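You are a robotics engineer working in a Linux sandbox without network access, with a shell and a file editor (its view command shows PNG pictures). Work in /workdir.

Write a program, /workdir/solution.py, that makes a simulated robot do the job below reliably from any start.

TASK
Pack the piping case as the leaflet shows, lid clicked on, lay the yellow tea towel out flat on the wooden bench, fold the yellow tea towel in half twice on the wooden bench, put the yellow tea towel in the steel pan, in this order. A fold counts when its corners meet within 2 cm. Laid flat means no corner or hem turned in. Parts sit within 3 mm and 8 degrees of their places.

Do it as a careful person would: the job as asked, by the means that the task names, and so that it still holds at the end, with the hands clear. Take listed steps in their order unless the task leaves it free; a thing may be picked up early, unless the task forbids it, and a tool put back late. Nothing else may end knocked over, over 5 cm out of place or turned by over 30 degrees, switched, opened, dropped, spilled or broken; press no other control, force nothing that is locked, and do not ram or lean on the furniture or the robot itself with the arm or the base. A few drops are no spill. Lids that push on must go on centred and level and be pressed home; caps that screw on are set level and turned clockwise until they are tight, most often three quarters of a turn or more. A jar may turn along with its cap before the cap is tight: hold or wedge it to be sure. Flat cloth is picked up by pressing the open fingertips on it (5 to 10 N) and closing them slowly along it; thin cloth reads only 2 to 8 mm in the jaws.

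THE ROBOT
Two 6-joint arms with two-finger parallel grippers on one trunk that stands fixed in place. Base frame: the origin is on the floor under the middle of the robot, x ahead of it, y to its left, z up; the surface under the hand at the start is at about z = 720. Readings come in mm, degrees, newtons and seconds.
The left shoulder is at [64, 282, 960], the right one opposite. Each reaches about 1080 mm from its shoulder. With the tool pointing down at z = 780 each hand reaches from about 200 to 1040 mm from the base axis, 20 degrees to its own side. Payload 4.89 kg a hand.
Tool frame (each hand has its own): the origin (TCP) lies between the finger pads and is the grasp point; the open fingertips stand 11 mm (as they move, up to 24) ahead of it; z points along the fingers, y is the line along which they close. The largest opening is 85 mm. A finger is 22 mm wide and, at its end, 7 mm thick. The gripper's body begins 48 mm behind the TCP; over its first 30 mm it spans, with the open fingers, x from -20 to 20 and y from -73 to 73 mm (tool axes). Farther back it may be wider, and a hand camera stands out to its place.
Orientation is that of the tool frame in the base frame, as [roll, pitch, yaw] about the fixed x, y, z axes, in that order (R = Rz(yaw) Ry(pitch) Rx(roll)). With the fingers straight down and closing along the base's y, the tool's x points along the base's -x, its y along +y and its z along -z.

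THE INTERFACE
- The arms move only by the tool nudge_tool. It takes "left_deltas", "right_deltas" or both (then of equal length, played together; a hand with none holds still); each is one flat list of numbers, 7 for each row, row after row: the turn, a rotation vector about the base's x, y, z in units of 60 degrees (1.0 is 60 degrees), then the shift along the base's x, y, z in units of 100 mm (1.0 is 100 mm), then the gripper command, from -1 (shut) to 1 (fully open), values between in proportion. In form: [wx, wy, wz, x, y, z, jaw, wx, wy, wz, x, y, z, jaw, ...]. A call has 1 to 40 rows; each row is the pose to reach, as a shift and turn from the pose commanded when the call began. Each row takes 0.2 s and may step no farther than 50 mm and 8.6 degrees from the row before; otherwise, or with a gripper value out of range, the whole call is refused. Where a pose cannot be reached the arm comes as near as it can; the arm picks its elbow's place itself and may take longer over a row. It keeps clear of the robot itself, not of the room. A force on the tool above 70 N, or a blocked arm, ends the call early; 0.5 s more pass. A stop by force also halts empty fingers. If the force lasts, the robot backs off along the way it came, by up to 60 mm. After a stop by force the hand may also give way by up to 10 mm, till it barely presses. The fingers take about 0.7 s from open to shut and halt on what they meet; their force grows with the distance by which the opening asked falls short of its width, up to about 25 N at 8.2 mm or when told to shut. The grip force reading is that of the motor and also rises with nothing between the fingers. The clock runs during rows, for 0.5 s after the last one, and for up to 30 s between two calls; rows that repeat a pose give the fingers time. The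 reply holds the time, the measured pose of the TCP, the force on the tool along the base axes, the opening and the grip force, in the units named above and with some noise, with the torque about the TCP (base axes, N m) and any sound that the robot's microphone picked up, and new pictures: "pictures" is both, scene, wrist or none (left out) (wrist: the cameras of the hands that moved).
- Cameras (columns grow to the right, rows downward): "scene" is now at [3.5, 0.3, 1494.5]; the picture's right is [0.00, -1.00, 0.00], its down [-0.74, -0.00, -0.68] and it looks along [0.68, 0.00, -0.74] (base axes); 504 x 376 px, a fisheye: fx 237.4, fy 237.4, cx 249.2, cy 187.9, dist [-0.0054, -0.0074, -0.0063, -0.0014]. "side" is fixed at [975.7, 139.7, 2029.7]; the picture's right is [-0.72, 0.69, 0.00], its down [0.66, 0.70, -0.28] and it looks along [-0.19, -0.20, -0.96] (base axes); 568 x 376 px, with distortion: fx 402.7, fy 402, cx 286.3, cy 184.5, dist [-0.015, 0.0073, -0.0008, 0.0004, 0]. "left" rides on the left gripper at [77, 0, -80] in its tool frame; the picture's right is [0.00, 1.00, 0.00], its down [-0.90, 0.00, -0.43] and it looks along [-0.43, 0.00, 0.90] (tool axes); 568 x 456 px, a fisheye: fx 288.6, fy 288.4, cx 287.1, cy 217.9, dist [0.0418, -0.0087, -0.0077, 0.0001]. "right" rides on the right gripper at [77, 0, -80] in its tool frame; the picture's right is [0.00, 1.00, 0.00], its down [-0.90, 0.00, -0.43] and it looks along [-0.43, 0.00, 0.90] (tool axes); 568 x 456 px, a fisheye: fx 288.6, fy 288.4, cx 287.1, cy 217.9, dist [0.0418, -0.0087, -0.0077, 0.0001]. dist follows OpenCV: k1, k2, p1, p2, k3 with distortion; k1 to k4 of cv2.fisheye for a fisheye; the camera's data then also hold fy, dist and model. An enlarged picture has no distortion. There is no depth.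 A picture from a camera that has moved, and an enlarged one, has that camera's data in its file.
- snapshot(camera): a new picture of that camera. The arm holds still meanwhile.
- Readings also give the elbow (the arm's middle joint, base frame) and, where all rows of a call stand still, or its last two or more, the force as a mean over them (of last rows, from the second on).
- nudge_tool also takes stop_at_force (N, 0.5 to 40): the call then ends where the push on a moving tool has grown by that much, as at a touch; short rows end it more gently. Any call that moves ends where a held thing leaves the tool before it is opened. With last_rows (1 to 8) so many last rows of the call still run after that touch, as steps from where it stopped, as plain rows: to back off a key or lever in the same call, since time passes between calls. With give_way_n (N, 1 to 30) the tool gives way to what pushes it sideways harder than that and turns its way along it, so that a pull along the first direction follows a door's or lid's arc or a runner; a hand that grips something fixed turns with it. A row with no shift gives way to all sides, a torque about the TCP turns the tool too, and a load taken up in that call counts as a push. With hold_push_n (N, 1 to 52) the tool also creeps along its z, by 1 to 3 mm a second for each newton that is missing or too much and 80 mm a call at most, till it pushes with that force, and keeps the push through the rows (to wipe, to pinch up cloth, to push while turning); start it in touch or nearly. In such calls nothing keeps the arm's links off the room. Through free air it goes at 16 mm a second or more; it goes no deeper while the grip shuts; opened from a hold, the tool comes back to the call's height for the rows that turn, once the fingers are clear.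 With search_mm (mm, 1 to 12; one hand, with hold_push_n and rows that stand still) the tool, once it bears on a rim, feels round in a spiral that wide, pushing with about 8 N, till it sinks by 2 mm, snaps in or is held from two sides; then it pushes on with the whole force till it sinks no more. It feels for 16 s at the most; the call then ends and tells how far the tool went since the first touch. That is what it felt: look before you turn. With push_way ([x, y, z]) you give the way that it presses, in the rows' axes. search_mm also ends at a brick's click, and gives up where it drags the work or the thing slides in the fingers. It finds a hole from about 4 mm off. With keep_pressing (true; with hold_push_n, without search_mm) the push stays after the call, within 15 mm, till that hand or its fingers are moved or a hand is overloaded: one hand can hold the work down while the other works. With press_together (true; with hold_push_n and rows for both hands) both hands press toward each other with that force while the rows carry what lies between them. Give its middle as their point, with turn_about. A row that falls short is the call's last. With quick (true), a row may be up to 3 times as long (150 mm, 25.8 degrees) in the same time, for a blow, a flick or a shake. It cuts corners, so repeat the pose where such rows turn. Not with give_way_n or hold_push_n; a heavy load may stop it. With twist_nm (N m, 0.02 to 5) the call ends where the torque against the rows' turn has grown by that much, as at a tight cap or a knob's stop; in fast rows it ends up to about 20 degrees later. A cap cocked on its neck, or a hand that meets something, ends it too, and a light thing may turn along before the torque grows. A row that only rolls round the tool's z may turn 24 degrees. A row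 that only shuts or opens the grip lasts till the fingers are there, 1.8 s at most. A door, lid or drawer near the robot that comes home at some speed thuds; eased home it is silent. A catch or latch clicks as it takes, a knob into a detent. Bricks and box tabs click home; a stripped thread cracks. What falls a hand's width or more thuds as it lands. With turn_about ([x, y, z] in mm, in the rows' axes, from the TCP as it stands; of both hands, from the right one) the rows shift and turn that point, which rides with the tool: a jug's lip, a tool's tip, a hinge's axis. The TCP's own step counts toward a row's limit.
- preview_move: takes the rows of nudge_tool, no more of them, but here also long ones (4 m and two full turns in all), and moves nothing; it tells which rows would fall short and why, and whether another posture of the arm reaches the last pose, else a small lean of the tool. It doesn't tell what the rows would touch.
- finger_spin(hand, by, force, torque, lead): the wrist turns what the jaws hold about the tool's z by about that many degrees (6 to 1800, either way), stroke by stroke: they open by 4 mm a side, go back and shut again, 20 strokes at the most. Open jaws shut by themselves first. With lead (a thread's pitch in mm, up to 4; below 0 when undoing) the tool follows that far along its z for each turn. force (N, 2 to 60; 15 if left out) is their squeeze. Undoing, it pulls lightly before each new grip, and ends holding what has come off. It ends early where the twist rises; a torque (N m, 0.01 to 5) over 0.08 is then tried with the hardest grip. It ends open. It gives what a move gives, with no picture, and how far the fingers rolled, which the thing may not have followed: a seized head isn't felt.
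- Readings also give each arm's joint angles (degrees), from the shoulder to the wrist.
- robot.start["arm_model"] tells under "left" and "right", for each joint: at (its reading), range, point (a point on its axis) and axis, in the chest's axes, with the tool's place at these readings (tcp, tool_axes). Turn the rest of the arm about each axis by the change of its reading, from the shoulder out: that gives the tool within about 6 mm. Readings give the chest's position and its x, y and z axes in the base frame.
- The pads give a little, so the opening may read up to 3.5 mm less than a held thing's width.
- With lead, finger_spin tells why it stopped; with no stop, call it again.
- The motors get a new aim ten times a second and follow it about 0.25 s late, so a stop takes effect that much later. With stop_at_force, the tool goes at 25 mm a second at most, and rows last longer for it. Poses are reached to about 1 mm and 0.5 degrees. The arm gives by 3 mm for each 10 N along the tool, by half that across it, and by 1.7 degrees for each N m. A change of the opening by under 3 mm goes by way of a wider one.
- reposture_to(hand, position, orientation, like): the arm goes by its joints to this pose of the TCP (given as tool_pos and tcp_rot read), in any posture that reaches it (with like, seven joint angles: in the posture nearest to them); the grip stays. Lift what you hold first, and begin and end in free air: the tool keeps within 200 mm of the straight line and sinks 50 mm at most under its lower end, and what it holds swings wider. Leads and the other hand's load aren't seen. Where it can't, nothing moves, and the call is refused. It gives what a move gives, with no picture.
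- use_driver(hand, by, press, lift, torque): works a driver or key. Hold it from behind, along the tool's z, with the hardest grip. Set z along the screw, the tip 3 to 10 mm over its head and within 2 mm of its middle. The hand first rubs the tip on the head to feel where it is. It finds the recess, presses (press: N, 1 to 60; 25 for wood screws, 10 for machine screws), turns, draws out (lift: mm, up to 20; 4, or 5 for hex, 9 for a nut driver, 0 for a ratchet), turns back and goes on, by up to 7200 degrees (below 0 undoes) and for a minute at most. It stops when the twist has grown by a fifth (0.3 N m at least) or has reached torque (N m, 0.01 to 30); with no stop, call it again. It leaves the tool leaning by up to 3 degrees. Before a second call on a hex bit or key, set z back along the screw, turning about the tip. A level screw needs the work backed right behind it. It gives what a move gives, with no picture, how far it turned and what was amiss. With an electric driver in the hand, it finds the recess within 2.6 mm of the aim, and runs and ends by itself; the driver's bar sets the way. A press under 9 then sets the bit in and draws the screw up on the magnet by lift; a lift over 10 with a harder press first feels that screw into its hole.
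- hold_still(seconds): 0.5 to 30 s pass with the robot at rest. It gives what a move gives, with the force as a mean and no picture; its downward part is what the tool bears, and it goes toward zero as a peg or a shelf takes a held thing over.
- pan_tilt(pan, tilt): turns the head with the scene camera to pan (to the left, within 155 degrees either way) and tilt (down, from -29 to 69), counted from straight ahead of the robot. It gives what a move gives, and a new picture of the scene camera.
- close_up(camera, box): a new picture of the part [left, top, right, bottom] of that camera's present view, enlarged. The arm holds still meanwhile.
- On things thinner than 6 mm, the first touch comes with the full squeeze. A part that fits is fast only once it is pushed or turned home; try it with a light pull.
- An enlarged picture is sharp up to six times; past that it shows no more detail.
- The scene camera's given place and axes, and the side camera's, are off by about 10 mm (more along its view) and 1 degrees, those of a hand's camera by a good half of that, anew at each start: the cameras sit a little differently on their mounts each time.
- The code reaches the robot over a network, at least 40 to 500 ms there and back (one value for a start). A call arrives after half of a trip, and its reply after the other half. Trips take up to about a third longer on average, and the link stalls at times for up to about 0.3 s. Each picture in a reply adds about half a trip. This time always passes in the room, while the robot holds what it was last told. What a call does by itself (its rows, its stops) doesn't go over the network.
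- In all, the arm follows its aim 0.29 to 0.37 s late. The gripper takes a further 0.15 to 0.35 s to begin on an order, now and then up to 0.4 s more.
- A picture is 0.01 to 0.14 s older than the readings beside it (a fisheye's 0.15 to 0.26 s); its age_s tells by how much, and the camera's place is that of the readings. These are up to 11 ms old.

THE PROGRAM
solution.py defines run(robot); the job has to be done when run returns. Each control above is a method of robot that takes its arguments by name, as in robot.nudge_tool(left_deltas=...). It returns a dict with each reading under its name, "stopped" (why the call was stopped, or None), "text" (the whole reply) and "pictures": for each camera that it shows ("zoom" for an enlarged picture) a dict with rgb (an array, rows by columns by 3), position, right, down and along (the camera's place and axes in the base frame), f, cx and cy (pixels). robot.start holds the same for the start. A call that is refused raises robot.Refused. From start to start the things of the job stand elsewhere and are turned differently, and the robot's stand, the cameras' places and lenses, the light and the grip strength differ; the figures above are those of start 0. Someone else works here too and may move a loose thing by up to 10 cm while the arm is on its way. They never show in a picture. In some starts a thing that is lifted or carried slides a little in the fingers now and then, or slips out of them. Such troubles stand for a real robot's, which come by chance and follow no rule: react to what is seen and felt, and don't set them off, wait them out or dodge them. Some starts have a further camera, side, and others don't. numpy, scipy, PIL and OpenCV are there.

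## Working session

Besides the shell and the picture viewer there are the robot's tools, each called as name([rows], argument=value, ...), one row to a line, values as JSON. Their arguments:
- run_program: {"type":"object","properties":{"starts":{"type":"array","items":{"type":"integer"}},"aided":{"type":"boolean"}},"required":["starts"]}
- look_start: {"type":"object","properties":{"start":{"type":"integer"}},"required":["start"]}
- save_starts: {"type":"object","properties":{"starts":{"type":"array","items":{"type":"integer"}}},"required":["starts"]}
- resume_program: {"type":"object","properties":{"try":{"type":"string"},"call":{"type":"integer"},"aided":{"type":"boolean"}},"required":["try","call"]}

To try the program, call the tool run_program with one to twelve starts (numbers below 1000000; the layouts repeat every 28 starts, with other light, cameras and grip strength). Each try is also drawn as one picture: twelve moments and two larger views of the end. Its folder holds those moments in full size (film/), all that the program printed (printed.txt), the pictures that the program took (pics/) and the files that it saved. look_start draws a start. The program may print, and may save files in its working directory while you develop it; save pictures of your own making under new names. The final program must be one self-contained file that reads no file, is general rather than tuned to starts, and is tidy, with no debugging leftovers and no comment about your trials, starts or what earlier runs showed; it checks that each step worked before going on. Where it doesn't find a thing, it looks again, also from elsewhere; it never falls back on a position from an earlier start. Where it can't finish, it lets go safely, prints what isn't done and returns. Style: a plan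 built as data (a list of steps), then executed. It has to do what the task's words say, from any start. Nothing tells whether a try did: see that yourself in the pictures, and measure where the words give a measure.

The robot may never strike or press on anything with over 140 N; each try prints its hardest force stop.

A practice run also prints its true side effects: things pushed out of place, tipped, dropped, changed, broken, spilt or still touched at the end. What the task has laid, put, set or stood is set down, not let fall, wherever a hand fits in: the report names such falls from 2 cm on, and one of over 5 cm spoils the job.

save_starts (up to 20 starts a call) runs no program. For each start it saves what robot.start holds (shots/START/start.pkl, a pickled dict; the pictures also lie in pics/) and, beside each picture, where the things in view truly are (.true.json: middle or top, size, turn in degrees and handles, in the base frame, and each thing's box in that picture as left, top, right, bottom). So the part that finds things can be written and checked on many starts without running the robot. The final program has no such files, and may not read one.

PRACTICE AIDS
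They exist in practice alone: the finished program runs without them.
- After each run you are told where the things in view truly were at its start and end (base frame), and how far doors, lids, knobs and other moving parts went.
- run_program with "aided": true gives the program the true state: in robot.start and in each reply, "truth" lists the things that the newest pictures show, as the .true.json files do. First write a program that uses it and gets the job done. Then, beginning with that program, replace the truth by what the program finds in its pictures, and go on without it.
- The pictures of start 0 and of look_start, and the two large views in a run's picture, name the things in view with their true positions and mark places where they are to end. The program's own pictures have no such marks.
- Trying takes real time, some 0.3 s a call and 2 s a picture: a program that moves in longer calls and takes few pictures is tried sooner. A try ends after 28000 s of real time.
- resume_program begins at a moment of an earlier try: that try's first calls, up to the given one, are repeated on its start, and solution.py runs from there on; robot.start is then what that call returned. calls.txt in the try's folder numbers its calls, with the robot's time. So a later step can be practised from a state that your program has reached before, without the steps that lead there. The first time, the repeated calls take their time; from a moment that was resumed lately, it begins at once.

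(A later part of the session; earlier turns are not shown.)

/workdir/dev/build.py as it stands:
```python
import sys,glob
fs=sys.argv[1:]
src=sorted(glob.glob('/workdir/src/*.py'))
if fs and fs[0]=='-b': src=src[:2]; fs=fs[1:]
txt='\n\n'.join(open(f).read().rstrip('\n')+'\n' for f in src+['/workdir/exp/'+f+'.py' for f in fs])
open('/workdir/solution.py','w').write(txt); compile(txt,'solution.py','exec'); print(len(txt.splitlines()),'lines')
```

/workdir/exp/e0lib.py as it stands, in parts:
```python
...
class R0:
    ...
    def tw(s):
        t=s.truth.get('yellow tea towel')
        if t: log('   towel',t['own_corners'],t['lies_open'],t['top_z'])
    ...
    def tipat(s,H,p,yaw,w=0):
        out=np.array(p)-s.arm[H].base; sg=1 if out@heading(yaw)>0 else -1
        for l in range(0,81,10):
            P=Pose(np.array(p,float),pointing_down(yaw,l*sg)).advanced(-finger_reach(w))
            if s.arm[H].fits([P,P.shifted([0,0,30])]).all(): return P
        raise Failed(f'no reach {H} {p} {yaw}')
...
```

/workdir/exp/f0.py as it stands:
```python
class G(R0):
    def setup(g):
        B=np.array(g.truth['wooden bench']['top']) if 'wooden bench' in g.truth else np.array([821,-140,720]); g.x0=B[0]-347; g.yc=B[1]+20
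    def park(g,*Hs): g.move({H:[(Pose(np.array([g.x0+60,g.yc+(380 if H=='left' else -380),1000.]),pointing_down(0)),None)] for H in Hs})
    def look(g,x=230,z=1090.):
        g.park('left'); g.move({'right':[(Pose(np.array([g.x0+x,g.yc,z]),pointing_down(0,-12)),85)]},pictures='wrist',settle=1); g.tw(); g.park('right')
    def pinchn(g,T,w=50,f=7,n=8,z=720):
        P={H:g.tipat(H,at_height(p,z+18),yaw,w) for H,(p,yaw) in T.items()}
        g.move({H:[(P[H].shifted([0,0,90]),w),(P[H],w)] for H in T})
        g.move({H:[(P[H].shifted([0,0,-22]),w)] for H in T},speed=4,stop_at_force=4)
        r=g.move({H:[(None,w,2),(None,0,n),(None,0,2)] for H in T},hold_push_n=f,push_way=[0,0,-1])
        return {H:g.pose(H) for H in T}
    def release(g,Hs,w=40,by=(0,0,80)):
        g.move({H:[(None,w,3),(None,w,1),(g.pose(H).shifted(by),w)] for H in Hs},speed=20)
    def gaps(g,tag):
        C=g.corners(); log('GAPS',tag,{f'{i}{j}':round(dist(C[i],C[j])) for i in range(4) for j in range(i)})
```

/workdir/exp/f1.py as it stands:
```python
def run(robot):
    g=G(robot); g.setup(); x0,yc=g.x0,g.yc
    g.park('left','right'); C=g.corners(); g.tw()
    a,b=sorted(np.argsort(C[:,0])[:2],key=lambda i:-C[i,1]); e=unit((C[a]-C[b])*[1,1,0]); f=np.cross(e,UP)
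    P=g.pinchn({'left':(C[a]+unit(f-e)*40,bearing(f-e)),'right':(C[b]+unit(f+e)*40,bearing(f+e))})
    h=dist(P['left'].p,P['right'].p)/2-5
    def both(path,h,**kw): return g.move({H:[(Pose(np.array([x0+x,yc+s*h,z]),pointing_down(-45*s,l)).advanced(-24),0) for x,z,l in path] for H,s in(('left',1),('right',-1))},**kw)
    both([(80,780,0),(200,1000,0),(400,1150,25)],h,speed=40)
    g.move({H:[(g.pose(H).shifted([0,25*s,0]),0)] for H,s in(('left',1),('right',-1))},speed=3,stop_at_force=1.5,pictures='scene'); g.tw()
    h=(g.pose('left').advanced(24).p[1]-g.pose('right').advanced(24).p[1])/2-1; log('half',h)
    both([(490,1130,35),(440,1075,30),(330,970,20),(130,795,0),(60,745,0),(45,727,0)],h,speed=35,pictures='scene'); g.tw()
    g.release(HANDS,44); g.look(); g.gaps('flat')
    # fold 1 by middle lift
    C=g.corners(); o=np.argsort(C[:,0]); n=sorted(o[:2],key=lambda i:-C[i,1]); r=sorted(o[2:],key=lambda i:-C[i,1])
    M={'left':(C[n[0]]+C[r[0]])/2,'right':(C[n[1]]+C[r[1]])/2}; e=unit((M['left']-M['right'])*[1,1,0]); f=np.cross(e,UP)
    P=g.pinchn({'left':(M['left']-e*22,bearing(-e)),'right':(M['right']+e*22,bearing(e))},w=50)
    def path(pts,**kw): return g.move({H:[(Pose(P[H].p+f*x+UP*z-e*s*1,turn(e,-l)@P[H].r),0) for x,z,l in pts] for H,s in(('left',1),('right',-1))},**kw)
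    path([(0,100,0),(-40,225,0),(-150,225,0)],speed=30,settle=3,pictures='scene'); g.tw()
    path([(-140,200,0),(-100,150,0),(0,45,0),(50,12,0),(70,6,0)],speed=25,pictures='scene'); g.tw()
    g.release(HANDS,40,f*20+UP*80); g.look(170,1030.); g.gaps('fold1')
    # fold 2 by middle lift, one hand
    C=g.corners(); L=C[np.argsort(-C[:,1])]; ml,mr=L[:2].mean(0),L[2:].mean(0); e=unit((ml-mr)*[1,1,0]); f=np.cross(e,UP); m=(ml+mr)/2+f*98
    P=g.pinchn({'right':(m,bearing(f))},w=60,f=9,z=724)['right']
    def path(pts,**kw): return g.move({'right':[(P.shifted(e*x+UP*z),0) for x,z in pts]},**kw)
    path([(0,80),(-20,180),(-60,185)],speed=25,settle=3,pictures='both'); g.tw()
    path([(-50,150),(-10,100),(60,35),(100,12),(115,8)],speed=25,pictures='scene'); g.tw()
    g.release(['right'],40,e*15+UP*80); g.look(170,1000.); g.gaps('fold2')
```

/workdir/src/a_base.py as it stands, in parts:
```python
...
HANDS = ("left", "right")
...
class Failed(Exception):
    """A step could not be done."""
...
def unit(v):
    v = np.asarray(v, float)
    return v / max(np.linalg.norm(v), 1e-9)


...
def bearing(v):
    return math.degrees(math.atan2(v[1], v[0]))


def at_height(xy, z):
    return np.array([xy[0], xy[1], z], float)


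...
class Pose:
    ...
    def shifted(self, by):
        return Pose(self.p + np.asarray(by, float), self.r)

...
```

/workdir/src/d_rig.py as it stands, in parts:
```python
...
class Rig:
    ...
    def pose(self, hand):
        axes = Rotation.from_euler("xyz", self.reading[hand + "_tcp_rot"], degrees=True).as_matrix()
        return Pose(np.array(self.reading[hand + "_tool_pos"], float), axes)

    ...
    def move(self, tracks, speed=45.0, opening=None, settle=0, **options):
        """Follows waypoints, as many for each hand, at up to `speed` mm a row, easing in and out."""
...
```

```bash
cd /workdir && cat src/a_base.py src/b_kin.py src/c_body.py src/d_rig.py
```

```text
import copy
import math
import time
from dataclasses import dataclass, field

import cv2
import numpy as np
from scipy import ndimage
from scipy.optimize import least_squares, linear_sum_assignment
from scipy.spatial.transform import Rotation

HANDS = ("left", "right")
UP = np.array([0.0, 0.0, 1.0])
FULL_OPENING = 85.0


class Failed(Exception):
    """A step could not be done."""


# ---------------------------------------------------------------- geometry

def unit(v):
    v = np.asarray(v, float)
    return v / max(np.linalg.norm(v), 1e-9)


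def dist(a, b):
    return float(np.linalg.norm(np.asarray(a, float) - np.asarray(b, float)))


def wrap(angle, period=360.0):
    return (angle + period / 2) % period - period / 2


def ramp(x, zero, one):
    return np.clip((x - zero) / (one - zero), 0, 1)


def heading(angle):
    return np.array([math.cos(math.radians(angle)), math.sin(math.radians(angle)), 0.0])


def bearing(v):
    return math.degrees(math.atan2(v[1], v[0]))


def at_height(xy, z):
    return np.array([xy[0], xy[1], z], float)


def turn(axis, angle):
    return rotation(unit(axis) * angle)


def turn_between(r0, r1):
    """Rotation vector in degrees, in base axes, that takes r0 to r1."""
    return Rotation.from_matrix(r1 @ r0.T).as_rotvec(degrees=True)


def rotation(vector):
    return Rotation.from_rotvec(vector, degrees=True).as_matrix()


def tilt_of(axis):
    return math.degrees(math.acos(np.clip(axis[2], -1, 1)))


def pointing_down(yaw, lean=0.0):
    """Tool axes with the camera looking along `yaw`; a positive lean swings the fingers that way."""
    return turn(UP, yaw) @ turn([0, 1, 0], -lean) @ np.diag([-1.0, 1.0, -1.0])


def finger_reach(opening):
    """How far the fingertips stand ahead of the TCP."""
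    return 24.0 - 13.2 * (max(opening - 12.0, 0.0) / 73.0) ** 2.2


@dataclass
class Pose:
    p: np.ndarray
    r: np.ndarray

    def shifted(self, by):
        return Pose(self.p + np.asarray(by, float), self.r)

    def advanced(self, by):
        return Pose(self.p + self.r[:, 2] * by, self.r)

    def toward(self, other, share):
        return Pose(self.p + (other.p - self.p) * share, rotation(turn_between(self.r, other.r) * share) @ self.r)

    def carrying(self, inner):
        """The pose that `inner`, given in this frame, has in the base frame."""
        return Pose(self.to_base(inner.p), self.r @ inner.r)

    def inverse(self):
        return Pose(-self.p @ self.r, self.r.T)

    def to_base(self, points):
        return np.asarray(points, float) @ self.r.T + self.p

    def to_local(self, points):
        return (np.asarray(points, float) - self.p) @ self.r


def stacked(poses):
    return np.array([q.p for q in poses]), np.array([q.r for q in poses])


def line(start, goal, step=15.0):
    """Closely spaced poses after start, up to goal."""
    count = int(max(dist(start.p, goal.p) / step, np.linalg.norm(turn_between(start.r, goal.r)) / 5)) + 1
    return [start.toward(goal, (k + 1) / count) for k in range(count)]


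def other(hand):
    return HANDS[1 - HANDS.index(hand)]


def circle(radius, z=0.0, count=24):
    return np.array([at_height(heading(360 * k / count) * radius, z) for k in range(count)])
# ---------------------------------------------------------------- the arms' kinematics

class Arm:
    """Closed-form kinematics of one arm, elbow up and wrist outward as it starts."""

    UPPER, FORE, OFFSET, WRIST, TOOL = 425.0, 392.0, 134.0, 100.0, 242.0
    JOINT_MARGIN = np.array([3.0, 3.0, 12.0, 4.0, 3.0, 3.0])
    WRIST_BEND = (18.0, 158.0)

    def __init__(self, hand, start):
        model = start["arm_model"][hand]
        self.mirror = np.array([1.0, 1.0 if hand == "left" else -1.0, 1.0])
        self.base = np.array(start["chest position"]) + model["point"][0]
        ranges = np.delete(np.array(model["range"]), 2, axis=0)
        self.low = ranges[:, 0] + self.JOINT_MARGIN
        self.high = ranges[:, 1] - self.JOINT_MARGIN
        self.low[4], self.high[4] = self.WRIST_BEND

    def solve(self, p, r):
        """For n poses: joint angles (n, 6), whether each is within reach, and the joints' places (n, 6, 3)."""
        x, z = r[:, :, 0] * self.mirror, r[:, :, 2] * self.mirror
        wrist = (p - self.base) * self.mirror - self.TOOL * z
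        span = np.maximum(np.hypot(wrist[:, 0], wrist[:, 1]), 1.0)
        swing = np.arctan2(wrist[:, 1], wrist[:, 0]) + np.arcsin(np.minimum(self.OFFSET / span, 1.0))
        out = np.stack([np.cos(swing), np.sin(swing), 0 * swing], 1)
        side = np.cross(UP, out)
        link = np.cross(z, side)
        link /= np.maximum(np.linalg.norm(link, axis=1, keepdims=True), 1e-9)
        knuckle = wrist - self.WRIST * link + self.OFFSET * side
        ahead, above = np.sum(knuckle * out, 1), knuckle[:, 2]
        cosine = (ahead ** 2 + above ** 2 - self.UPPER ** 2 - self.FORE ** 2) / (2 * self.UPPER * self.FORE)
        bend = np.arccos(np.clip(cosine, -1, 1))
        rise = np.arctan2(ahead, above) - np.arctan2(self.FORE * np.sin(bend), self.UPPER + self.FORE * np.cos(bend))
        pitch = np.degrees(rise + bend - np.arctan2(np.sum(link * out, 1), link[:, 2])) + 90
        roll = np.arctan2(np.sum(np.cross(link, x) * z, 1), -np.sum(link * x, 1))
        joints = np.stack([-np.degrees(swing), np.degrees(rise), np.degrees(bend), wrap(pitch - 104) + 104,
                           np.degrees(np.arccos(np.clip(-np.sum(z * side, 1), -1, 1))), np.degrees(roll)], 1)
        fits = np.all((joints >= self.low) & (joints <= self.high), 1) & (span > self.OFFSET + 60)
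        elbow = self.UPPER * (np.sin(rise)[:, None] * out + np.cos(rise)[:, None] * UP)
        inward = -self.OFFSET * side
        places = np.stack([inward, elbow + inward, elbow, knuckle, knuckle + inward, wrist], 1)
        return joints, fits, places * self.mirror + self.base

    def joints(self, pose):
        return self.solve(pose.p[None], pose.r[None])[0][0]

    def pose(self, joints):
        swing, rise, bend, pitch, lean, roll = joints
        out = heading(-swing)
        side = np.cross(UP, out)
        upper, fore, link = (turn(side, a) @ UP for a in (rise, rise + bend, rise + bend + 90 - pitch))
        z = turn(link, lean) @ -side
        x = turn(-z, roll) @ -link
        p = self.UPPER * upper + self.FORE * fore - self.OFFSET * side + self.WRIST * link + self.TOOL * z
        x, z = x * self.mirror, z * self.mirror
        return Pose(p * self.mirror + self.base, np.column_stack([x, np.cross(z, x), z]))

    def fits(self, poses):
        """Which of these poses are within reach."""
        return self.solve(*stacked(poses))[1]

    def follows(self, poses):
        """Whether the arm can follow these closely spaced poses without a jump of any joint."""
        joints, fits, _ = self.solve(*stacked(poses))
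        return bool(fits[1:].all() and np.abs(np.diff(joints, axis=0, prepend=joints[:1])).max() < 45)

    def swing(self, start, goal):
        """The poses passed when all joints turn evenly from start to goal."""
        first, last = self.joints(start), self.joints(goal)
        count = int(np.abs(last - first).max() / 3) + 2
        return [self.pose(first + (last - first) * s) for s in np.linspace(0, 1, count + 1)[1:-1]] + [goal]
# ---------------------------------------------------------------- keeping clear of things

@dataclass
class Box:
    pose: Pose
    size: np.ndarray

    @staticmethod
    def standing(xy, yaw, size, floor):
        return Box(Pose(at_height(xy, floor + size[2] / 2), turn(UP, yaw)), np.array(size, float))

    @property
    def yaw(self):
        return bearing(self.pose.r[:, 0])

    @property
    def top(self):
        return self.pose.p[2] + self.size[2] / 2

    def distance(self, points):
        """Signed distance of points from the box."""
        beyond = np.abs(self.pose.to_local(points)) - self.size / 2
        return np.linalg.norm(np.maximum(beyond, 0), axis=-1) + np.minimum(beyond.max(-1), 0)

    def plan_distance(self, points):
        """Signed distance from the box's outline, seen from above."""
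        beyond = np.abs((np.asarray(points)[..., :2] - self.pose.p[:2]) @ self.pose.r[:2, :2]) - self.size[:2] / 2
        return np.linalg.norm(np.maximum(beyond, 0), axis=-1) + np.minimum(beyond.max(-1), 0)

    def corners(self, margin=0.0):
        signs = np.array([[x, y, z] for x in (-1, 1) for y in (-1, 1) for z in (-1, 1)])
        return self.pose.to_base(signs * (self.size / 2 + margin))

    def outline(self, z=None):
        signs = np.array([[1, 1, 1], [-1, 1, 1], [-1, -1, 1], [1, -1, 1]])
        corners = self.pose.to_base(signs * self.size / 2)
        if z is not None:
            corners[:, 2] = z
        return corners


@dataclass
class Cone:
    """A round thing, straight up to its shoulder and tapering from there; the pose is that of its foot."""

    pose: Pose
    radius: float
    shoulder: float
    height: float
    nose: float

    @property
    def axis(self):
        return self.pose.r[:, 2]

    @property
    def middle(self):
        return self.pose.advanced(self.height / 2).p

    def distance(self, points):
        local = self.pose.to_local(points)
        aside, along = np.hypot(local[..., 0], local[..., 1]) - self.radius, local[..., 2]
        slope = math.atan2(self.radius - self.nose, self.height - self.shoulder)
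        aside = np.maximum(aside, aside * math.cos(slope) + (along - self.shoulder) * math.sin(slope))
        along = np.maximum(-along, along - self.height)
        return np.hypot(np.maximum(aside, 0), np.maximum(along, 0)) + np.minimum(np.maximum(aside, along), 0)

    def plan_distance(self, points):
        spread = self.radius + self.height / 4 * np.linalg.norm(self.axis[:2])
        return np.linalg.norm(np.asarray(points)[..., :2] - self.middle[:2], axis=-1) - spread

    def corners(self, margin=0.0):
        return self.pose.to_base(np.vstack([circle(self.radius + margin, -margin), circle(self.radius + margin, self.shoulder),
                                            circle(self.nose + margin, self.height + margin, 12)]))


def hand_spheres(opening):
    """The gripper and its camera as rows of x, y, z, radius in the tool frame."""
    end, half = finger_reach(opening), opening / 2
    finger = [(x, half + 3.5, end - 4.5, 4.5) for x in (-7, 0, 7)]
    finger += [(x, half + y, end - back, r) for x in (-6, 6) for y, back, r in ((5, 16, 5.5), (6, 29, 6.5))]
    finger += [(0, half + 9, end - 45, 12), (0, 22 + 0.8 * half, end - 62, 16), (0, 41 + 0.36 * half, -70, 20),
               (0, 14, -72, 23), (22, 18, -94, 24), (-22, 18, -94, 24)]
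    camera = [(80, 9, -88, 19), (80, -9, -88, 19), (52, 0, -104, 16)]
    stem = [(0, 0, -108, 38), (0, 0, -140, 39), (0, 0, -172, 40), (0, 0, -205, 42)]
    return np.array(finger + [(x, -y, z, r) for x, y, z, r in finger] + camera + stem, float)


def body_spheres(arm, poses, opening, load=()):
    """Centres (poses, spheres, 3) and radii of a whole arm; `load` holds spheres that ride with the tool."""
    p, r = stacked(poses)
    riding = np.vstack([hand_spheres(opening), np.reshape(load, (-1, 4))])
    centres, radii = [np.einsum("nij,sj->nsi", r, riding[:, :3]) + p[:, None]], [riding[:, 3]]
    places = arm.solve(p, r)[2]
    for first, last, shares, radius in ((0, 1, np.linspace(0, 1, 7), 66), (2, 3, np.linspace(0, 1, 9), 50),
                                        (3, 4, (0.4, 0.8, 1.15), 46), (4, 5, (0.5, 1.0, 1.2), 46)):
        for share in shares:
            centres.append(places[:, None, first] * (1 - share) + places[:, None, last] * share)
            radii.append([radius])
    return np.concatenate(centres, 1), np.concatenate(radii)


def gap_between(first, second):
    """For each pose, the least gap between two sets of spheres, leaving out the small ones."""
    (a, ra), (b, rb) = first, second
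    a, ra, b, rb = a[:, ra > 6], ra[ra > 6], b[:, rb > 6], rb[rb > 6]
    squares = np.sum(a * a, 2)[:, :, None] + np.sum(b * b, 2)[:, None] - 2 * a @ b.transpose(0, 2, 1)
    return (np.sqrt(np.maximum(squares, 0)) - ra[:, None] - rb).min((1, 2))
# ---------------------------------------------------------------- moving the robot

class Dropped(Failed):
    """What a hand held has left it."""


class Blocked(Failed):
    """A move is not possible, or did not get to its end."""


@dataclass
class Outcome:
    touched: bool
    sounds: str


class Rig:
    """The robot's controls, with a record of where its arms are and what they have to keep clear of."""

    ARM_GAP = 14.0

    def __init__(self, robot):
        self.robot = robot
        self.reading = robot.start
        self.arms = {hand: Arm(hand, robot.start) for hand in HANDS}
        self.opening = {hand: self.width(hand) if self.width(hand) > 8 else 0.0 for hand in HANDS}
        self.mounts = {camera: np.zeros(6) for camera in HANDS + ("scene",)}
        self.floor = 720.0
        chest = np.array(robot.start["chest position"])
        self.things = {"trunk": Box(Pose(chest + [-40, 0, 0], np.eye(3)), np.array([200.0, 200.0, 1300.0]))}

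    # ---- readings

    def pose(self, hand):
        axes = Rotation.from_euler("xyz", self.reading[hand + "_tcp_rot"], degrees=True).as_matrix()
        return Pose(np.array(self.reading[hand + "_tool_pos"], float), axes)

    def fingertips(self, hand):
        return self.pose(hand).advanced(finger_reach(self.width(hand))).p

    def width(self, hand):
        return float(self.reading[hand + "_gripper_width"])

    def spread(self, hand):
        """How far apart the fingers are, or are about to be."""
        return max(self.opening[hand], self.width(hand))

    def force(self, hand):
        return np.array(self.reading.get(hand + "_mean force", self.reading[hand + "_ft_force"]), float)

    def picture(self, camera):
        return self.robot.snapshot(camera=camera)["pictures"][camera]

    def look(self, camera):
        """A new picture, with the robot's own parts marked as hidden."""
        return self.view_of(camera, self.picture(camera))

    def close_up(self, camera, box, masked=True):
        reply = self.robot.close_up(camera=camera, box=[int(round(v)) for v in box])
        return self.view_of(camera, reply["pictures"]["zoom"], masked)

    def view_of(self, camera, picture, masked=True):
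        view = View(camera, picture, self.mounts[camera])
        for hand in HANDS:
            centres, radii = body_spheres(self.arms[hand], [self.pose(hand)], self.width(hand))
            view.hide(centres[0], radii)
        if masked and camera in HANDS:
            view.hide_gripper(self.pose(camera), self.width(camera), 1.5 if self.mounts[camera].any() else 8.0)
        return view

    # ---- what is in the way

    def clearance(self, hand, poses, opening=None, load=(), ignore=()):
        """For each pose, the least gap between the arm and the room."""
        opening = self.spread(hand) if opening is None else opening
        centres, radii = body_spheres(self.arms[hand], poses, opening, load)
        gaps = centres[..., 2] - self.floor
        if "bench" in ignore:
            gaps = np.where(radii > 7, gaps, np.inf)
        for name, box in self.things.items():
            if name not in ignore:
                gaps = np.minimum(gaps, box.distance(centres))
        return (gaps - radii).min(1)

    def arm_gap(self, tracks):
        """For each row of the hands' tracks, the gap between the arms; a hand without a track stands still."""
        return gap_between(*(body_spheres(self.arms[hand], tracks.get(hand, [self.pose(hand)]), self.spread(hand))
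                             for hand in HANDS))

    def can_follow(self, hand, poses, margin, with_other=True, **how):
        if not self.arms[hand].follows(poses) or self.clearance(hand, poses, **how).min() < margin:
            return False
        gaps = self.arm_gap({hand: poses}) if with_other else [np.inf] * 2
        return min(gaps) > min(self.ARM_GAP, gaps[0] - 2) and gaps[-1] > self.ARM_GAP

    # ---- moves

    def play(self, rows, **options):
        """Sends rows of (pose, opening) for one hand or both, in as many calls as it takes."""
        origin = {hand: self.pose(hand) for hand in rows}
        count, sounds = len(next(iter(rows.values()))), ""
        for first in range(0, count, 40):
            deltas = {}
            for hand, track in rows.items():
                numbers = []
                for pose, opening in track[first:first + 40]:
                    numbers += [*turn_between(origin[hand].r, pose.r) / 60, *(pose.p - origin[hand].p) / 100,
                                np.clip(2 * opening / FULL_OPENING - 1, -1, 1)]
                    self.opening[hand] = opening
                deltas[hand + "_deltas"] = [float(v) for v in numbers]
                origin[hand] = pose
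            reply = self.reading = self.robot.nudge_tool(pictures="none", **deltas, **options)
            sounds += str(reply.get("heard", ""))
            stopped = reply["stopped"] or ""
            if "held thing" in stopped:
                raise Dropped(stopped)
            if "as much as was asked" in stopped or (stopped and "search_mm" in options):
                return Outcome(True, sounds)
            if stopped or "out of reach" in reply["text"]:
                raise Blocked(stopped or "a pose was out of reach")
        return Outcome(False, sounds)

    def move(self, tracks, speed=45.0, opening=None, settle=0, **options):
        """Follows waypoints, as many for each hand, at up to `speed` mm a row, easing in and out."""
        tracks = {hand: [self.pose(hand)] + list(track) for hand, track in tracks.items()}
        legs = np.max([[max(dist(a.p, b.p) / speed, np.linalg.norm(turn_between(a.r, b.r)) / 7.5, 1e-6)
                        for a, b in zip(track, track[1:])] for track in tracks.values()], 0)
        marks = np.concatenate([[0], np.cumsum(legs)])
        easing = [0.4, 0.75] if speed > 12 and marks[-1] > 1.5 else []
        steps = easing + [1.0] * max(math.ceil(marks[-1] - 2 * sum(easing)), 0 if easing else 1) + easing[::-1]
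        places = np.interp(np.cumsum(steps) / sum(steps) * marks[-1], marks, np.arange(len(marks)))
        rows = {}
        for hand, track in tracks.items():
            jaw = self.opening[hand] if opening is None else opening
            legs = np.minimum(places.astype(int), len(track) - 2)
            rows[hand] = [(track[k].toward(track[k + 1], s - k), jaw) for k, s in zip(legs, places)]
            rows[hand] += rows[hand][-1:] * settle
        return self.play(rows, **options)

    def shift(self, hand, by, **how):
        return self.move({hand: [self.pose(hand).shifted(by)]}, **how)

    def jaws(self, hands, opening, over=1, wait=0, **options):
        """Opens or shuts the fingers evenly over some rows, in place."""
        return self.play({hand: [(self.pose(hand), self.opening[hand] + (opening - self.opening[hand]) * min(k / over, 1))
                                 for k in range(1, over + wait + 1)] for hand in hands}, **options)

    def route(self, hand, goal, start=None, margin=12.0, with_other=True, **how):
        """A clear way to goal, as low as will do; None if there is none."""
        arm, start = self.arms[hand], start or self.pose(hand)
        ends = self.clearance(hand, [start, goal], **how)
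        if not arm.fits([goal])[0] or ends[1] < 0:
            return None
        for level in self.floor + np.array([0, 90, 130, 180, 250, 330, 420]):
            up, down = self._raised(arm, start, level), self._raised(arm, goal, level)
            if up is None or down is None:
                continue
            rise, across, fall = [start] + line(start, up), arm.swing(up, down), line(down, goal)
            path = rise + across + fall
            needed = np.minimum(margin, [min(ends[k] + 0.15 * dist(q.p, end.p) - 1 for k, end in enumerate((start, goal)))
                                         for q in path])
            if self.can_follow(hand, path, -np.inf, with_other, **how) and \
                    (self.clearance(hand, path, **how) >= needed).all():
                return path[1:]
        return None

    @staticmethod
    def _raised(arm, pose, level):
        """The pose lifted to a level, and drawn in or out as far as the arm needs to reach it."""
        if pose.p[2] >= level:
            return pose
        inward = unit((arm.base - pose.p) * [1, 1, 0])
        options = [Pose(at_height(pose.p + inward * by, level), pose.r) for by in (0, 20, 45, 80, 130, 200, -40, -90)]
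        fits = arm.fits(options)
        return options[int(np.argmax(fits))] if fits.any() else None

    def travel(self, hand, goal, speed=45.0, opening=None, settle=0, **how):
        """Goes to goal by a clear way; the other arm, if it holds nothing, withdraws first."""
        if self.is_empty(other(hand)):
            self.park(other(hand))
        path = self.route(hand, goal, opening=max(self.spread(hand), opening or 0), **how)
        if path is None:
            raise Blocked(f"the {hand} hand has no clear way")
        self.move({hand: path}, speed, opening, settle)

    def travel_to_any(self, options, opening=None, margin=15.0, speed=45.0, **how):
        """Goes to the first of these (hand, pose) that can be reached, and tells which hand went; else None."""
        usable = np.zeros(len(options), bool)
        for hand in HANDS:
            own = [k for k, option in enumerate(options) if option[0] == hand]
            if own:
                poses = [options[k][1] for k in own]
                usable[own] = self.arms[hand].fits(poses) & (self.clearance(hand, poses, opening, **how) > margin)
        for k in np.flatnonzero(usable)[:8]:
            try:
                self.travel(*options[k], speed, opening, settle=1, **how)
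                return options[k][0]
            except Blocked:
                continue
        return None

    def look_at(self, target, distance, hands=HANDS, yaw=None, slant=0.0, aim=14.0):
        """A picture of the target from as near to this view as a hand can get; None if no hand can."""
        ranked = []
        for hand in hands:
            away = np.asarray(target) - self.arms[hand].base
            for tilt in slant + np.arange(0, 60 - slant, 8.0):
                for swing in (0, 25, -25, 50, -50, 80, -80, 115, -115, 180):
                    for farther in (1.0, 1.2, 1.5, 2.0):
                        pose = camera_pose(target, distance * farther, (bearing(away) if yaw is None else yaw) + swing, tilt, aim)
                        cost = tilt + 0.25 * abs(swing) + 30 * farther + np.linalg.norm(away) / 25
                        ranked.append((cost, hand, pose))
        hand = self.travel_to_any([option[1:] for option in sorted(ranked, key=lambda option: option[0])], FULL_OPENING)
        return hand and self.look(hand)

    def is_empty(self, hand):
        return self.opening[hand] > 5

    def resting_pose(self, hand):
        arm = self.arms[hand]
        return Pose(arm.base + np.array([330, 170, 170]) * arm.mirror, pointing_down(20 * arm.mirror[1]))

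    def is_parked(self, hand):
        return dist(self.pose(hand).p, self.resting_pose(hand).p) < 10

    def park(self, hand):
        if not self.is_parked(hand):
            path = self.route(hand, self.resting_pose(hand))
            if path is None:
                raise Blocked(f"the {hand} hand has no clear way back")
            self.move({hand: path})
```

```bash
cd /workdir && cat runs/013_start13/calls.txt | tail -30; cat runs/013_start13/log.txt | cut -c1-220 | tail -30
```

```text
14 64.5 s nudge_tool
15 66.5 s nudge_tool
16 71.8 s nudge_tool
17 73.5 s nudge_tool
18 77.0 s nudge_tool
19 79.7 s nudge_tool
20 83.0 s nudge_tool
21 86.3 s nudge_tool
22 88.6 s nudge_tool
23 91.5 s nudge_tool
24 93.5 s nudge_tool
25 98.4 s nudge_tool
26 100.1 s nudge_tool
27 104.0 s nudge_tool
28 106.0 s nudge_tool
29 112.4 s nudge_tool
30 114.7 s nudge_tool
31 117.8 s nudge_tool
32 120.5 s nudge_tool
33 124.4 s nudge_tool
34 127.1 s nudge_tool
35 129.2 s nudge_tool
36 140.3 s nudge_tool
37 145.2 s nudge_tool
38 147.9 s nudge_tool
39 153.6 s nudge_tool
40 157.4 s nudge_tool
41 159.8 s nudge_tool
42 162.4 s nudge_tool
43 165.5 s nudge_tool
[124.4 +3.9 real 2.3] l [533.9, 258.4, 998.1] F[0.1, -0.5, -0.6] w36.3 g0.0 r [530.0, -499.8, 1002.4] F[0.2, -0.6, 0.2] w85.4 g0.1  []
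   towel [[937.0, 17.0, 721.0], [529.0, 14.0, 721.0], [562.0, -303.0, 721.0], [954.0, -223.0, 721.0]] 0.88 750.0
[127.1 +2.7 real 1.5] l [563.2, -12.2, 757.8] F[-0.4, 0.2, 0.8] w50.6 g0.1 r [590.4, -269.0, 755.1] F[0.3, -0.4, 0.1] w50.3 g0.2  []
[129.2 +2.1 real 3.2] l [558.3, -10.3, 743.1] F[1.0, 0.2, 0.0] w50.6 g0.0 r [587.8, -273.6, 742.9] F[0.8, -0.2, 0.7] w50.3 g0.4 stopped in row 6 (right hand): the force on the tool changed by as muc []
[140.3 +11.1 real 23.4] l [559.3, -10.9, 745.6] F[0.6, -1.55, 7.21] w0.1 g10.7 r [588.3, -272.6, 745.7] F[-0.69, 0.72, 7.37] w2.3 g19.9  []
[145.2 +4.9 real 10.8] l [863.6, 15.0, 1167.4] F[0.5, -0.3, -0.2] w0.1 g10.6 r [863.3, -255.4, 1170.5] F[-0.7, -0.1, -0.2] w2.3 g20.2  []
[147.9 +2.7 real 5.9] l [865.9, 38.6, 1169.0] F[-0.2, -0.2, 0.1] w0.1 g10.3 r [864.4, -279.5, 1169.7] F[-0.3, 0.1, -0.5] w2.3 g20.0  []
   towel [[847.0, -208.0, 721.0], [908.0, -272.0, 881.0], [841.0, -287.0, 1135.0], [884.0, -301.0, 802.0]] 0.1 1162.0
half 150.88864812492073
[153.6 +5.7 real 16.5] l [518.2, 34.0, 747.5] F[0.6, 0.1, 0.1] w0.1 g10.4 r [517.6, -272.1, 751.7] F[0.2, -0.1, 0.0] w2.3 g19.6  []
   towel [[881.0, -222.0, 721.0], [805.0, -250.0, 724.0], [490.0, -292.0, 725.0], [887.0, -304.0, 736.0]] 0.35 751.0
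[157.4 +3.8 real 4.8] l [517.3, 33.9, 829.0] F[0.7, -0.7, 0.3] w44.0 g0.1 r [517.6, -272.4, 829.3] F[0.7, -0.6, 0.1] w44.2 g0.0  []
[159.8 +2.4 real 1.2] l [533.9, 257.9, 999.5] F[0.5, 1.3, 0.3] w44.0 g0.0  []
[162.4 +2.6 real 3.0] r [704.9, -118.9, 1092.9] F[-0.5, 1.2, 0.0] w85.4 g0.0  []
   towel [[881.0, -222.0, 721.0], [805.0, -250.0, 724.0], [493.0, -296.0, 721.0], [888.0, -303.0, 736.0]] 0.36 751.0
[165.5 +3.1 real 1.8] r [529.3, -499.1, 997.7] F[0.5, -0.4, 0.7] w85.4 g0.1  []
GAPS flat {'10': 81, '20': 395, '21': 315, '30': 83, '31': 99, '32': 395}
```

```bash
cd /workdir && cat >> exp/f0.py <<'EOF'
    def pinch1(g,H,p,yaw,w=50,f=7,z=720,inward=np.zeros(3),n=8):
        for k in range(4):
            P=g.tipat(H,at_height(p+inward*4*k,z+16),yaw,w+4*k); ww=w+4*k
            g.move({H:[(P.shifted([0,0,70 if k==0 else 20]),ww),(P,ww,2)]})
            g.move({H:[(P.shifted([0,0,-22]),ww)]},speed=4,stop_at_force=4)
            r=g.move({H:[(None,ww,2),(None,0,n),(None,0,2)]},hold_push_n=f,push_way=[0,0,-1])
            if r[H+'_gripper_width']>0.8: return g.pose(H)
            g.move({H:[(g.pose(H).shifted([0,0,25]),0)]})
        raise Failed('pinch')
EOF
python - <<'EOF'
s=open('/workdir/exp/f1.py').read()
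s=s.replace("P=g.pinchn({'left':(C[a]+unit(f-e)*40,bearing(f-e)),'right':(C[b]+unit(f+e)*40,bearing(f+e))})",
"P={'left':g.pinch1('left',C[a]+unit(f-e)*38,bearing(f-e),inward=unit(f-e))}; P['right']=g.pinch1('right',C[b]+unit(f+e)*38,bearing(f+e),inward=unit(f+e))")
s=s.replace("P=g.pinchn({'left':(M['left']-e*22,bearing(-e)),'right':(M['right']+e*22,bearing(e))},w=50)",
"P={'left':g.pinch1('left',M['left']-e*22,bearing(-e))}; P['right']=g.pinch1('right',M['right']+e*22,bearing(e)); g.move({H:[(None,0)] for H in HANDS},pictures='both'); g.tw()")
s=s.replace("P=g.pinchn({'right':(m,bearing(f))},w=60,f=9,z=724)['right']","P=g.pinch1('right',m,bearing(f),w=60,f=9,z=724)")
open('/workdir/exp/f1.py','w').write(s)
EOF
python dev/build.py -b e0lib f0 f1
```

```text
345 lines
```

resume_program(try="008_start13", call=32, aided=true)

```text
start 13: the program crashed; ended at 270 s after 43 calls; force stops 0; side effects: none; picture: runs/014_start13/film.png
truly, at the start (base frame, mm): piping case middle [552.0, 223.0, 736.0], turned -90.0 degrees; red piping tip middle [757.0, 361.0, 741.0], turned 2.0 degrees; orange piping tip middle [826.0, 347.0, 741.0], turned -91.0 degrees; yellow piping tip middle [762.0, 127.0, 749.0], turned -27.0 degrees; green piping tip middle [697.0, -25.0, 741.0], turned 30.0 degrees; teal piping tip middle [679.0, 133.0, 749.0], turned 14.0 degrees; blue piping tip middle [736.0, 350.0, 730.0], turned 66.0 degrees; purple piping tip middle [693.0, 369.0, 741.0], turned 104.0 degrees; pink piping tip middle [827.0, 39.0, 741.0], turned 30.0 degrees; brown piping tip middle [694.0, 210.0, 749.0], turned -112.0 degrees; case lid middle [848.0, 195.0, 769.0], turned -90.0 degrees; yellow tea towel middle [781.0, -98.0, 744.0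], its own corners [[773.0, -57.0, 722.0], [696.0, -143.0, 722.0], [718.0, -148.0, 773.0], [906.0, -3.0, 721.0]], 25% lying open; wooden bench top [820.0, -140.0, 720.0], turned 90.0 degrees; towel pan top [787.0, -484.0, 724.0], turned -76.0 degrees; black pastry board middle [788.0, 195.0, 724.0], turned -90.0 degrees
truly, at the end (base frame, mm): piping case middle [552.0, 223.0, 736.0], turned -90.0 degrees; red piping tip middle [757.0, 361.0, 741.0], turned 2.0 degrees; orange piping tip middle [826.0, 347.0, 741.0], turned -91.0 degrees; yellow piping tip middle [762.0, 127.0, 749.0], turned -27.0 degrees; green piping tip middle [531.0, 420.0, 741.0], turned 34.0 degrees; teal piping tip middle [679.0, 133.0, 749.0], turned 14.0 degrees; blue piping tip middle [736.0, 350.0, 730.0], turned 66.0 degrees; purple piping tip middle [693.0, 369.0, 741.0], turned 104.0 degrees; pink piping tip middle [579.0, 420.0, 741.0], turned 32.0 degrees; brown piping tip middle [694.0, 210.0, 749.0], turned -112.0 degrees; case lid middle [848.0, 198.0, 769.0], turned -90.0 degrees; yellow tea towel middle [878.0, -104.0, 741.0], its own corners [[921.0, 8.0, 731.0], [872.0, -39.0, 721.0], [753.0, -198.0, 721.0], [870.0, -171.0, 721.0]], 22% lying open; wooden bench top [820.0, -140.0, 720.0], turned 90.0 degrees; towel pan top [787.0, -484.0, 724.0], turned -76.0 degrees; piping case leaflet middle [1059.0, -7.0, 853.0], turned -85.0 degrees; steel pan middle [787.0, -484.0, 740.0], turned -76.0 degrees
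Traceback (most recent call last):
  File "solution.py", line 341, in run
    P=g.pinch1('right',m,bearing(f),w=60,f=9,z=724)
  File "solution.py", line 316, in pinch1
    raise Failed('pinch')
<run_path>.Failed: pinch
```

```bash
cd /workdir; cat runs/014_start13/log.txt | cut -c1-200; ls runs/014_start13/pics | tail -20
```

```text
[123.6 +3.1 real 1.6] l [533.9, 258.2, 998.0] F[0.2, -0.2, 0.0] w36.3 g0.0 r [529.2, -500.1, 1002.5] F[0.2, -1.7, 0.1] w85.4 g0.1  []
   towel [[937.0, 17.0, 721.0], [529.0, 14.0, 721.0], [562.0, -303.0, 721.0], [954.0, -223.0, 721.0]] 0.88 750.0
[126.5 +2.9 real 1.4] l [560.9, -9.9, 756.2] F[-0.5, -0.2, 1.1] w50.5 g0.1  []
[128.5 +2.0 real 2.8] l [558.4, -9.0, 742.7] F[0.7, 1.2, 1.5] w50.5 g0.2 stopped in row 6 (left hand): the force on the tool changed by as much []
[133.6 +5.1 real 8.6] l [558.9, -10.0, 745.5] F[-0.38, -0.18, 7.41] w1.6 g19.3  []
[136.3 +2.7 real 4.9] r [586.6, -273.0, 756.5] F[0.0, 0.6, -0.2] w50.0 g0.1  []
[138.4 +2.1 real 3.3] r [585.5, -274.0, 742.4] F[0.3, 0.8, 1.6] w50.0 g0.2 stopped in row 6 (right hand): the force on the tool changed by as muc []
[143.2 +4.8 real 8.3] r [585.5, -272.6, 745.6] F[-1.38, 1.85, 7.64] w2.2 g21.3  []
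[147.4 +4.2 real 11.2] l [863.8, 14.8, 1172.1] F[-0.5, 0.4, -0.2] w1.6 g19.5 r [866.1, -253.9, 1169.3] F[-0.2, -0.5, -0.6] w2.2 g20.9  []
[149.4 +2.0 real 5.0] l [865.8, 24.9, 1171.1] F[0.1, -1.8, -0.5] w1.6 g19.4 r [865.8, -263.8, 1169.4] F[-0.4, 1.8, 0.0] w2.2 g20.8 stopped in row 6 (left hand): the force on the tool changed by as muc
   towel [[909.0, -8.0, 775.0], [855.0, 35.0, 1123.0], [858.0, -263.0, 1122.0], [897.0, -307.0, 827.0]] 0.11 1166.0
half 136.26057885809365
[151.0 +1.6 real 7.2] l [940.2, 26.5, 1151.7] F[0.9, -0.2, 0.0] w1.6 g19.2 r [953.2, -261.9, 1150.8] F[0.4, 0.7, -0.6] w2.2 g21.1  ['left hand out of reach, approached as far as the arm can:row 3 (row
   towel [[966.0, -15.0, 762.0], [935.0, 31.0, 1102.0], [950.0, -256.0, 1104.0], [1051.0, -299.0, 822.0]] 0.14 1151.0
[154.1 +3.1 real 10.9] l [939.7, 27.8, 1155.3] F[0.2, 0.3, -0.1] w44.9 g0.2 r [952.8, -265.5, 1170.0] F[0.4, 0.0, 0.5] w44.6 g0.1  ['left hand out of reach, approached as far as the arm can:row 5 (row
[157.5 +3.4 real 4.0] l [537.1, 259.8, 1005.2] F[0.2, 1.0, -0.4] w44.9 g0.1  []
[160.4 +2.9 real 5.0] r [703.8, -120.9, 1089.8] F[0.1, 0.2, -0.2] w85.0 g0.0  []
   towel [[921.0, -24.0, 721.0], [904.0, -37.0, 721.0], [898.0, -335.0, 721.0], [1030.0, -269.0, 721.0]] 0.25 791.0
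[163.5 +3.1 real 3.2] r [532.9, -501.9, 996.4] F[0.2, 0.9, 0.3] w85.0 g0.0  []
GAPS flat {'10': 21, '20': 312, '21': 298, '30': 268, '31': 264, '32': 148}
[167.2 +3.7 real 5.3] l [913.9, -43.9, 753.5] F[-0.6, 0.0, 0.3] w49.6 g0.1  []
[168.8 +1.6 real 6.9] l [913.4, -42.1, 745.8] F[0.1, 0.2, 2.7] w49.6 g0.1 stopped in row 4 (left hand): the force on the tool changed by as much []
[178.7 +9.9 real 32.3] l [913.0, -42.5, 748.0] F[0.0, 0.17, 7.24] w9.0 g7.7  []
[182.6 +3.9 real 10.2] r [957.6, -280.0, 756.8] F[-0.7, 1.0, 0.1] w49.8 g0.1  []
[184.7 +2.1 real 5.4] r [961.2, -280.9, 744.3] F[-0.6, -0.2, 1.1] w49.8 g0.0 stopped in row 6 (right hand): the force on the tool changed by as muc []
[193.0 +8.3 real 27.5] r [961.6, -281.3, 747.5] F[-0.95, -0.54, 7.25] w7.4 g4.0  []
[194.9 +1.9 real 9.9] l [912.9, -41.9, 748.5] F[0.11, 0.0, 1.56] w8.7 g6.4 r [961.6, -281.3, 747.5] F[-1.91, -0.59, 7.32] w7.4 g4.2  []
   towel [[912.0, -22.0, 721.0], [914.0, -36.0, 721.0], [910.0, -336.0, 721.0], [1024.0, -267.0, 721.0]] 0.21 781.0
[196.9 +2.0 real 7.1] l [914.0, -44.0, 794.2] F[-0.9, 0.8, 1.3] w8.7 g6.6 r [961.1, -280.3, 790.3] F[-0.8, 0.1, 1.5] w0.0 g16.9 stopped in row 4 (right hand): the held thing left the tool; the comma [
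   towel [[919.0, -10.0, 721.0], [902.0, -35.0, 721.0], [895.0, -327.0, 721.0], [1024.0, -267.0, 721.0]] 0.23 815.0
[202.0 +5.1 real 16.3] l [942.4, -39.6, 772.7] F[0.1, -0.4, 0.1] w8.7 g6.6 r [976.5, -277.6, 779.1] F[-0.7, 0.4, -0.9] w0.0 g16.8  ['left hand out of reach, approached as far as the arm can:row 20 (ro
   towel [[924.0, 0.0, 721.0], [883.0, -47.0, 721.0], [753.0, -198.0, 721.0], [870.0, -170.0, 721.0]] 0.21 796.0
[205.2 +3.2 real 7.3] l [944.5, -37.7, 787.8] F[-0.3, 0.2, -0.6] w40.6 g0.1 r [976.6, -277.7, 793.8] F[0.4, -0.3, -0.5] w40.1 g0.1  ['left hand out of reach, approached as far as the arm can:row 6 (ro
[208.9 +3.7 real 3.6] l [530.8, 263.4, 998.4] F[0.2, -1.0, -0.4] w40.6 g0.1  []
[212.7 +3.8 real 2.9] r [643.4, -120.2, 1029.8] F[-0.4, 0.5, 0.3] w85.4 g0.0  []
   towel [[917.0, 2.0, 724.0], [878.0, -41.0, 721.0], [753.0, -198.0, 721.0], [870.0, -170.0, 721.0]] 0.22 794.0
[216.3 +3.6 real 2.4] r [532.0, -499.8, 999.8] F[-0.2, -0.8, 0.4] w85.4 g0.1  []
GAPS fold1 {'10': 58, '20': 259, '21': 201, '30': 178, '31': 129, '32': 120}
[221.9 +5.6 real 6.1] r [942.7, -146.5, 757.2] F[0.0, 0.0, -0.4] w60.3 g0.0  []
[224.0 +2.1 real 4.5] r [937.0, -144.7, 745.1] F[0.0, -0.1, 0.0] w60.3 g0.6 stopped in row 6 (right hand): the force on the tool changed by as muc []
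[229.1 +5.1 real 10.8] r [937.4, -145.0, 745.5] F[-2.09, -0.4, 8.63] w0.0 g1.8  []
[230.4 +1.3 real 2.5] r [936.5, -145.1, 757.3] F[-0.4, -0.9, 0.1] w0.0 g1.5 stopped in row 1 (right hand): the held thing left the tool; the comma []
[231.9 +1.5 real 3.3] r [937.9, -146.4, 758.0] F[-0.7, -0.3, -0.7] w64.0 g0.1  []
[233.9 +2.0 real 4.2] r [938.6, -145.3, 746.3] F[-0.4, 0.0, 0.2] w64.0 g0.5 stopped in row 6 (right hand): the force on the tool changed by as muc []
[243.8 +9.9 real 19.2] r [938.6, -144.0, 745.2] F[-1.91, -0.53, 8.71] w0.2 g4.2  []
[245.1 +1.3 real 3.0] r [938.8, -145.3, 759.2] F[-0.6, -0.7, -0.4] w0.2 g3.8 stopped in row 1 (right hand): the held thing left the tool; the comma []
[246.6 +1.5 real 2.8] r [939.4, -146.5, 756.9] F[0.5, 0.3, -0.1] w67.9 g0.2  []
[248.6 +2.0 real 4.2] r [938.2, -144.7, 742.8] F[-1.1, -0.8, 0.0] w67.9 g0.0 stopped in row 6 (right hand): the force on the tool changed by as muc []
[258.3 +9.7 real 17.5] r [938.8, -145.1, 745.3] F[-2.3, -0.81, 8.94] w0.1 g1.6  []
[259.6 +1.3 real 2.8] r [938.0, -144.8, 765.6] F[-0.2, -0.6, 0.1] w0.1 g0.1  []
[261.1 +1.5 real 2.8] r [938.6, -146.0, 755.5] F[-1.1, 0.4, -0.3] w72.3 g0.1  []
[263.1 +2.0 real 3.9] r [940.0, -146.3, 740.2] F[-1.3, -2.0, 0.5] w72.0 g0.0 stopped in row 6 (right hand): the force on the tool changed by as muc []
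[268.2 +5.1 real 9.7] r [941.1, -144.8, 746.5] F[0.37, 1.91, 9.43] w0.2 g19.1  []
[269.5 +1.3 real 2.4] r [939.8, -147.0, 765.6] F[-0.1, 0.4, 0.4] w0.2 g19.1  []
048_right.json
048_right.png
060_scene.json
060_scene.png
061_scene.json
061_scene.png
064_right.json
064_right.png
075_left.json
075_left.png
075_right.json
075_right.png
075_scene.json
075_scene.png
076_scene.json
076_scene.png
077_scene.json
077_scene.png
080_right.json
080_right.png
```

View /workdir/runs/014_start13/film.png

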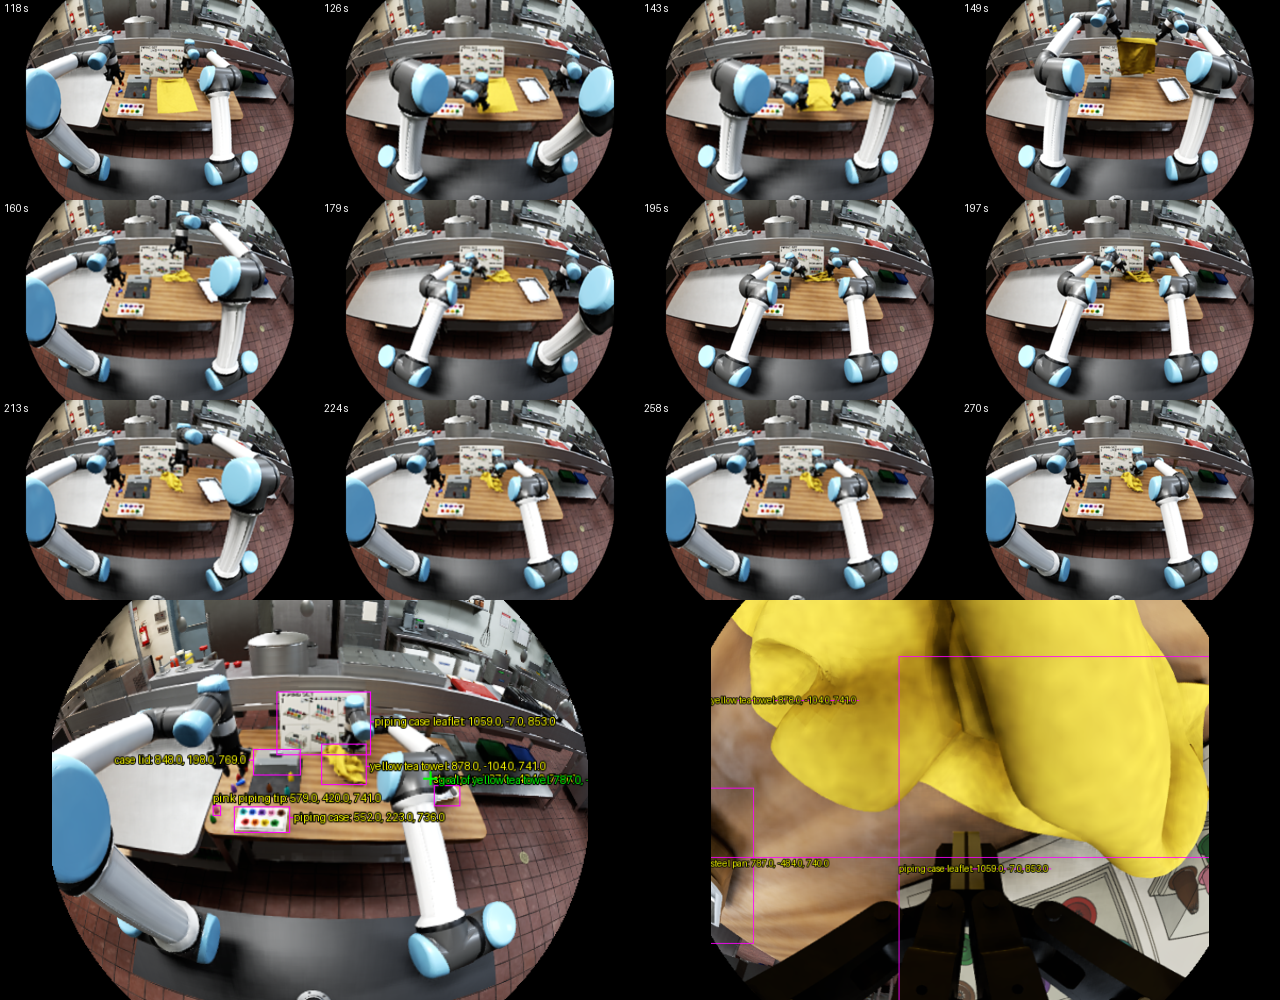

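```bash
cd /workdir && cat dev/mont.py; python - <<'EOF'
from PIL import Image
ims=[Image.open(f'runs/014_start13/pics/{n}_scene.png').crop((200,20,380,220)).resize((540,600),Image.BICUBIC) for n in ('060','061')]
o=Image.new('RGB',(1080,600)); [o.paste(i,(540*k,0)) for k,i in enumerate(ims)]; o.save('view/a.png')
EOF
cat runs/014_start13/calls.txt | sed -n 30,48p
```

```text
import sys,cv2,numpy as np
def mont(ims,cols,labels=None,size=None):
    if size is None: size=(max(i.shape[1] for i in ims),max(i.shape[0] for i in ims))
    out=[]
    for k,i in enumerate(ims):
        if i.ndim==2: i=cv2.cvtColor(i,cv2.COLOR_GRAY2BGR)
        s=min(size[0]/i.shape[1],size[1]/i.shape[0])
        if s!=1: i=cv2.resize(i,None,fx=s,fy=s,interpolation=cv2.INTER_AREA if s<1 else cv2.INTER_CUBIC)
        c=np.zeros((size[1],size[0],3),np.uint8); i=i[:size[1],:size[0]]; c[:i.shape[0],:i.shape[1]]=i
        if labels:
            cv2.putText(c,str(labels[k]),(3,14),0,0.5,(0,0,0),3);cv2.putText(c,str(labels[k]),(3,14),0,0.5,(255,255,255),1)
        out.append(c)
    while len(out)%cols: out.append(np.zeros_like(out[0]))
    return np.vstack([np.hstack(out[r:r+cols]) for r in range(0,len(out),cols)])
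if __name__=='__main__':
    o,cols,w,h=sys.argv[1],int(sys.argv[2]),int(sys.argv[3]),int(sys.argv[4]); fs=sys.argv[5:]
    cv2.imwrite(o,mont([cv2.imread(f) for f in fs],cols,[f.split('/')[-1][:-4] for f in fs],(w,h)))
30 114.7 s nudge_tool
31 117.8 s nudge_tool
32 120.5 s nudge_tool
33 123.6 s nudge_tool
34 126.5 s nudge_tool
35 128.5 s nudge_tool
36 133.6 s nudge_tool
37 136.3 s nudge_tool
38 138.4 s nudge_tool
39 143.2 s nudge_tool
40 147.4 s nudge_tool
41 149.4 s nudge_tool
42 151.0 s nudge_tool
43 154.1 s nudge_tool
44 157.5 s nudge_tool
45 160.4 s nudge_tool
46 163.5 s nudge_tool
47 167.2 s nudge_tool
48 168.8 s nudge_tool
```

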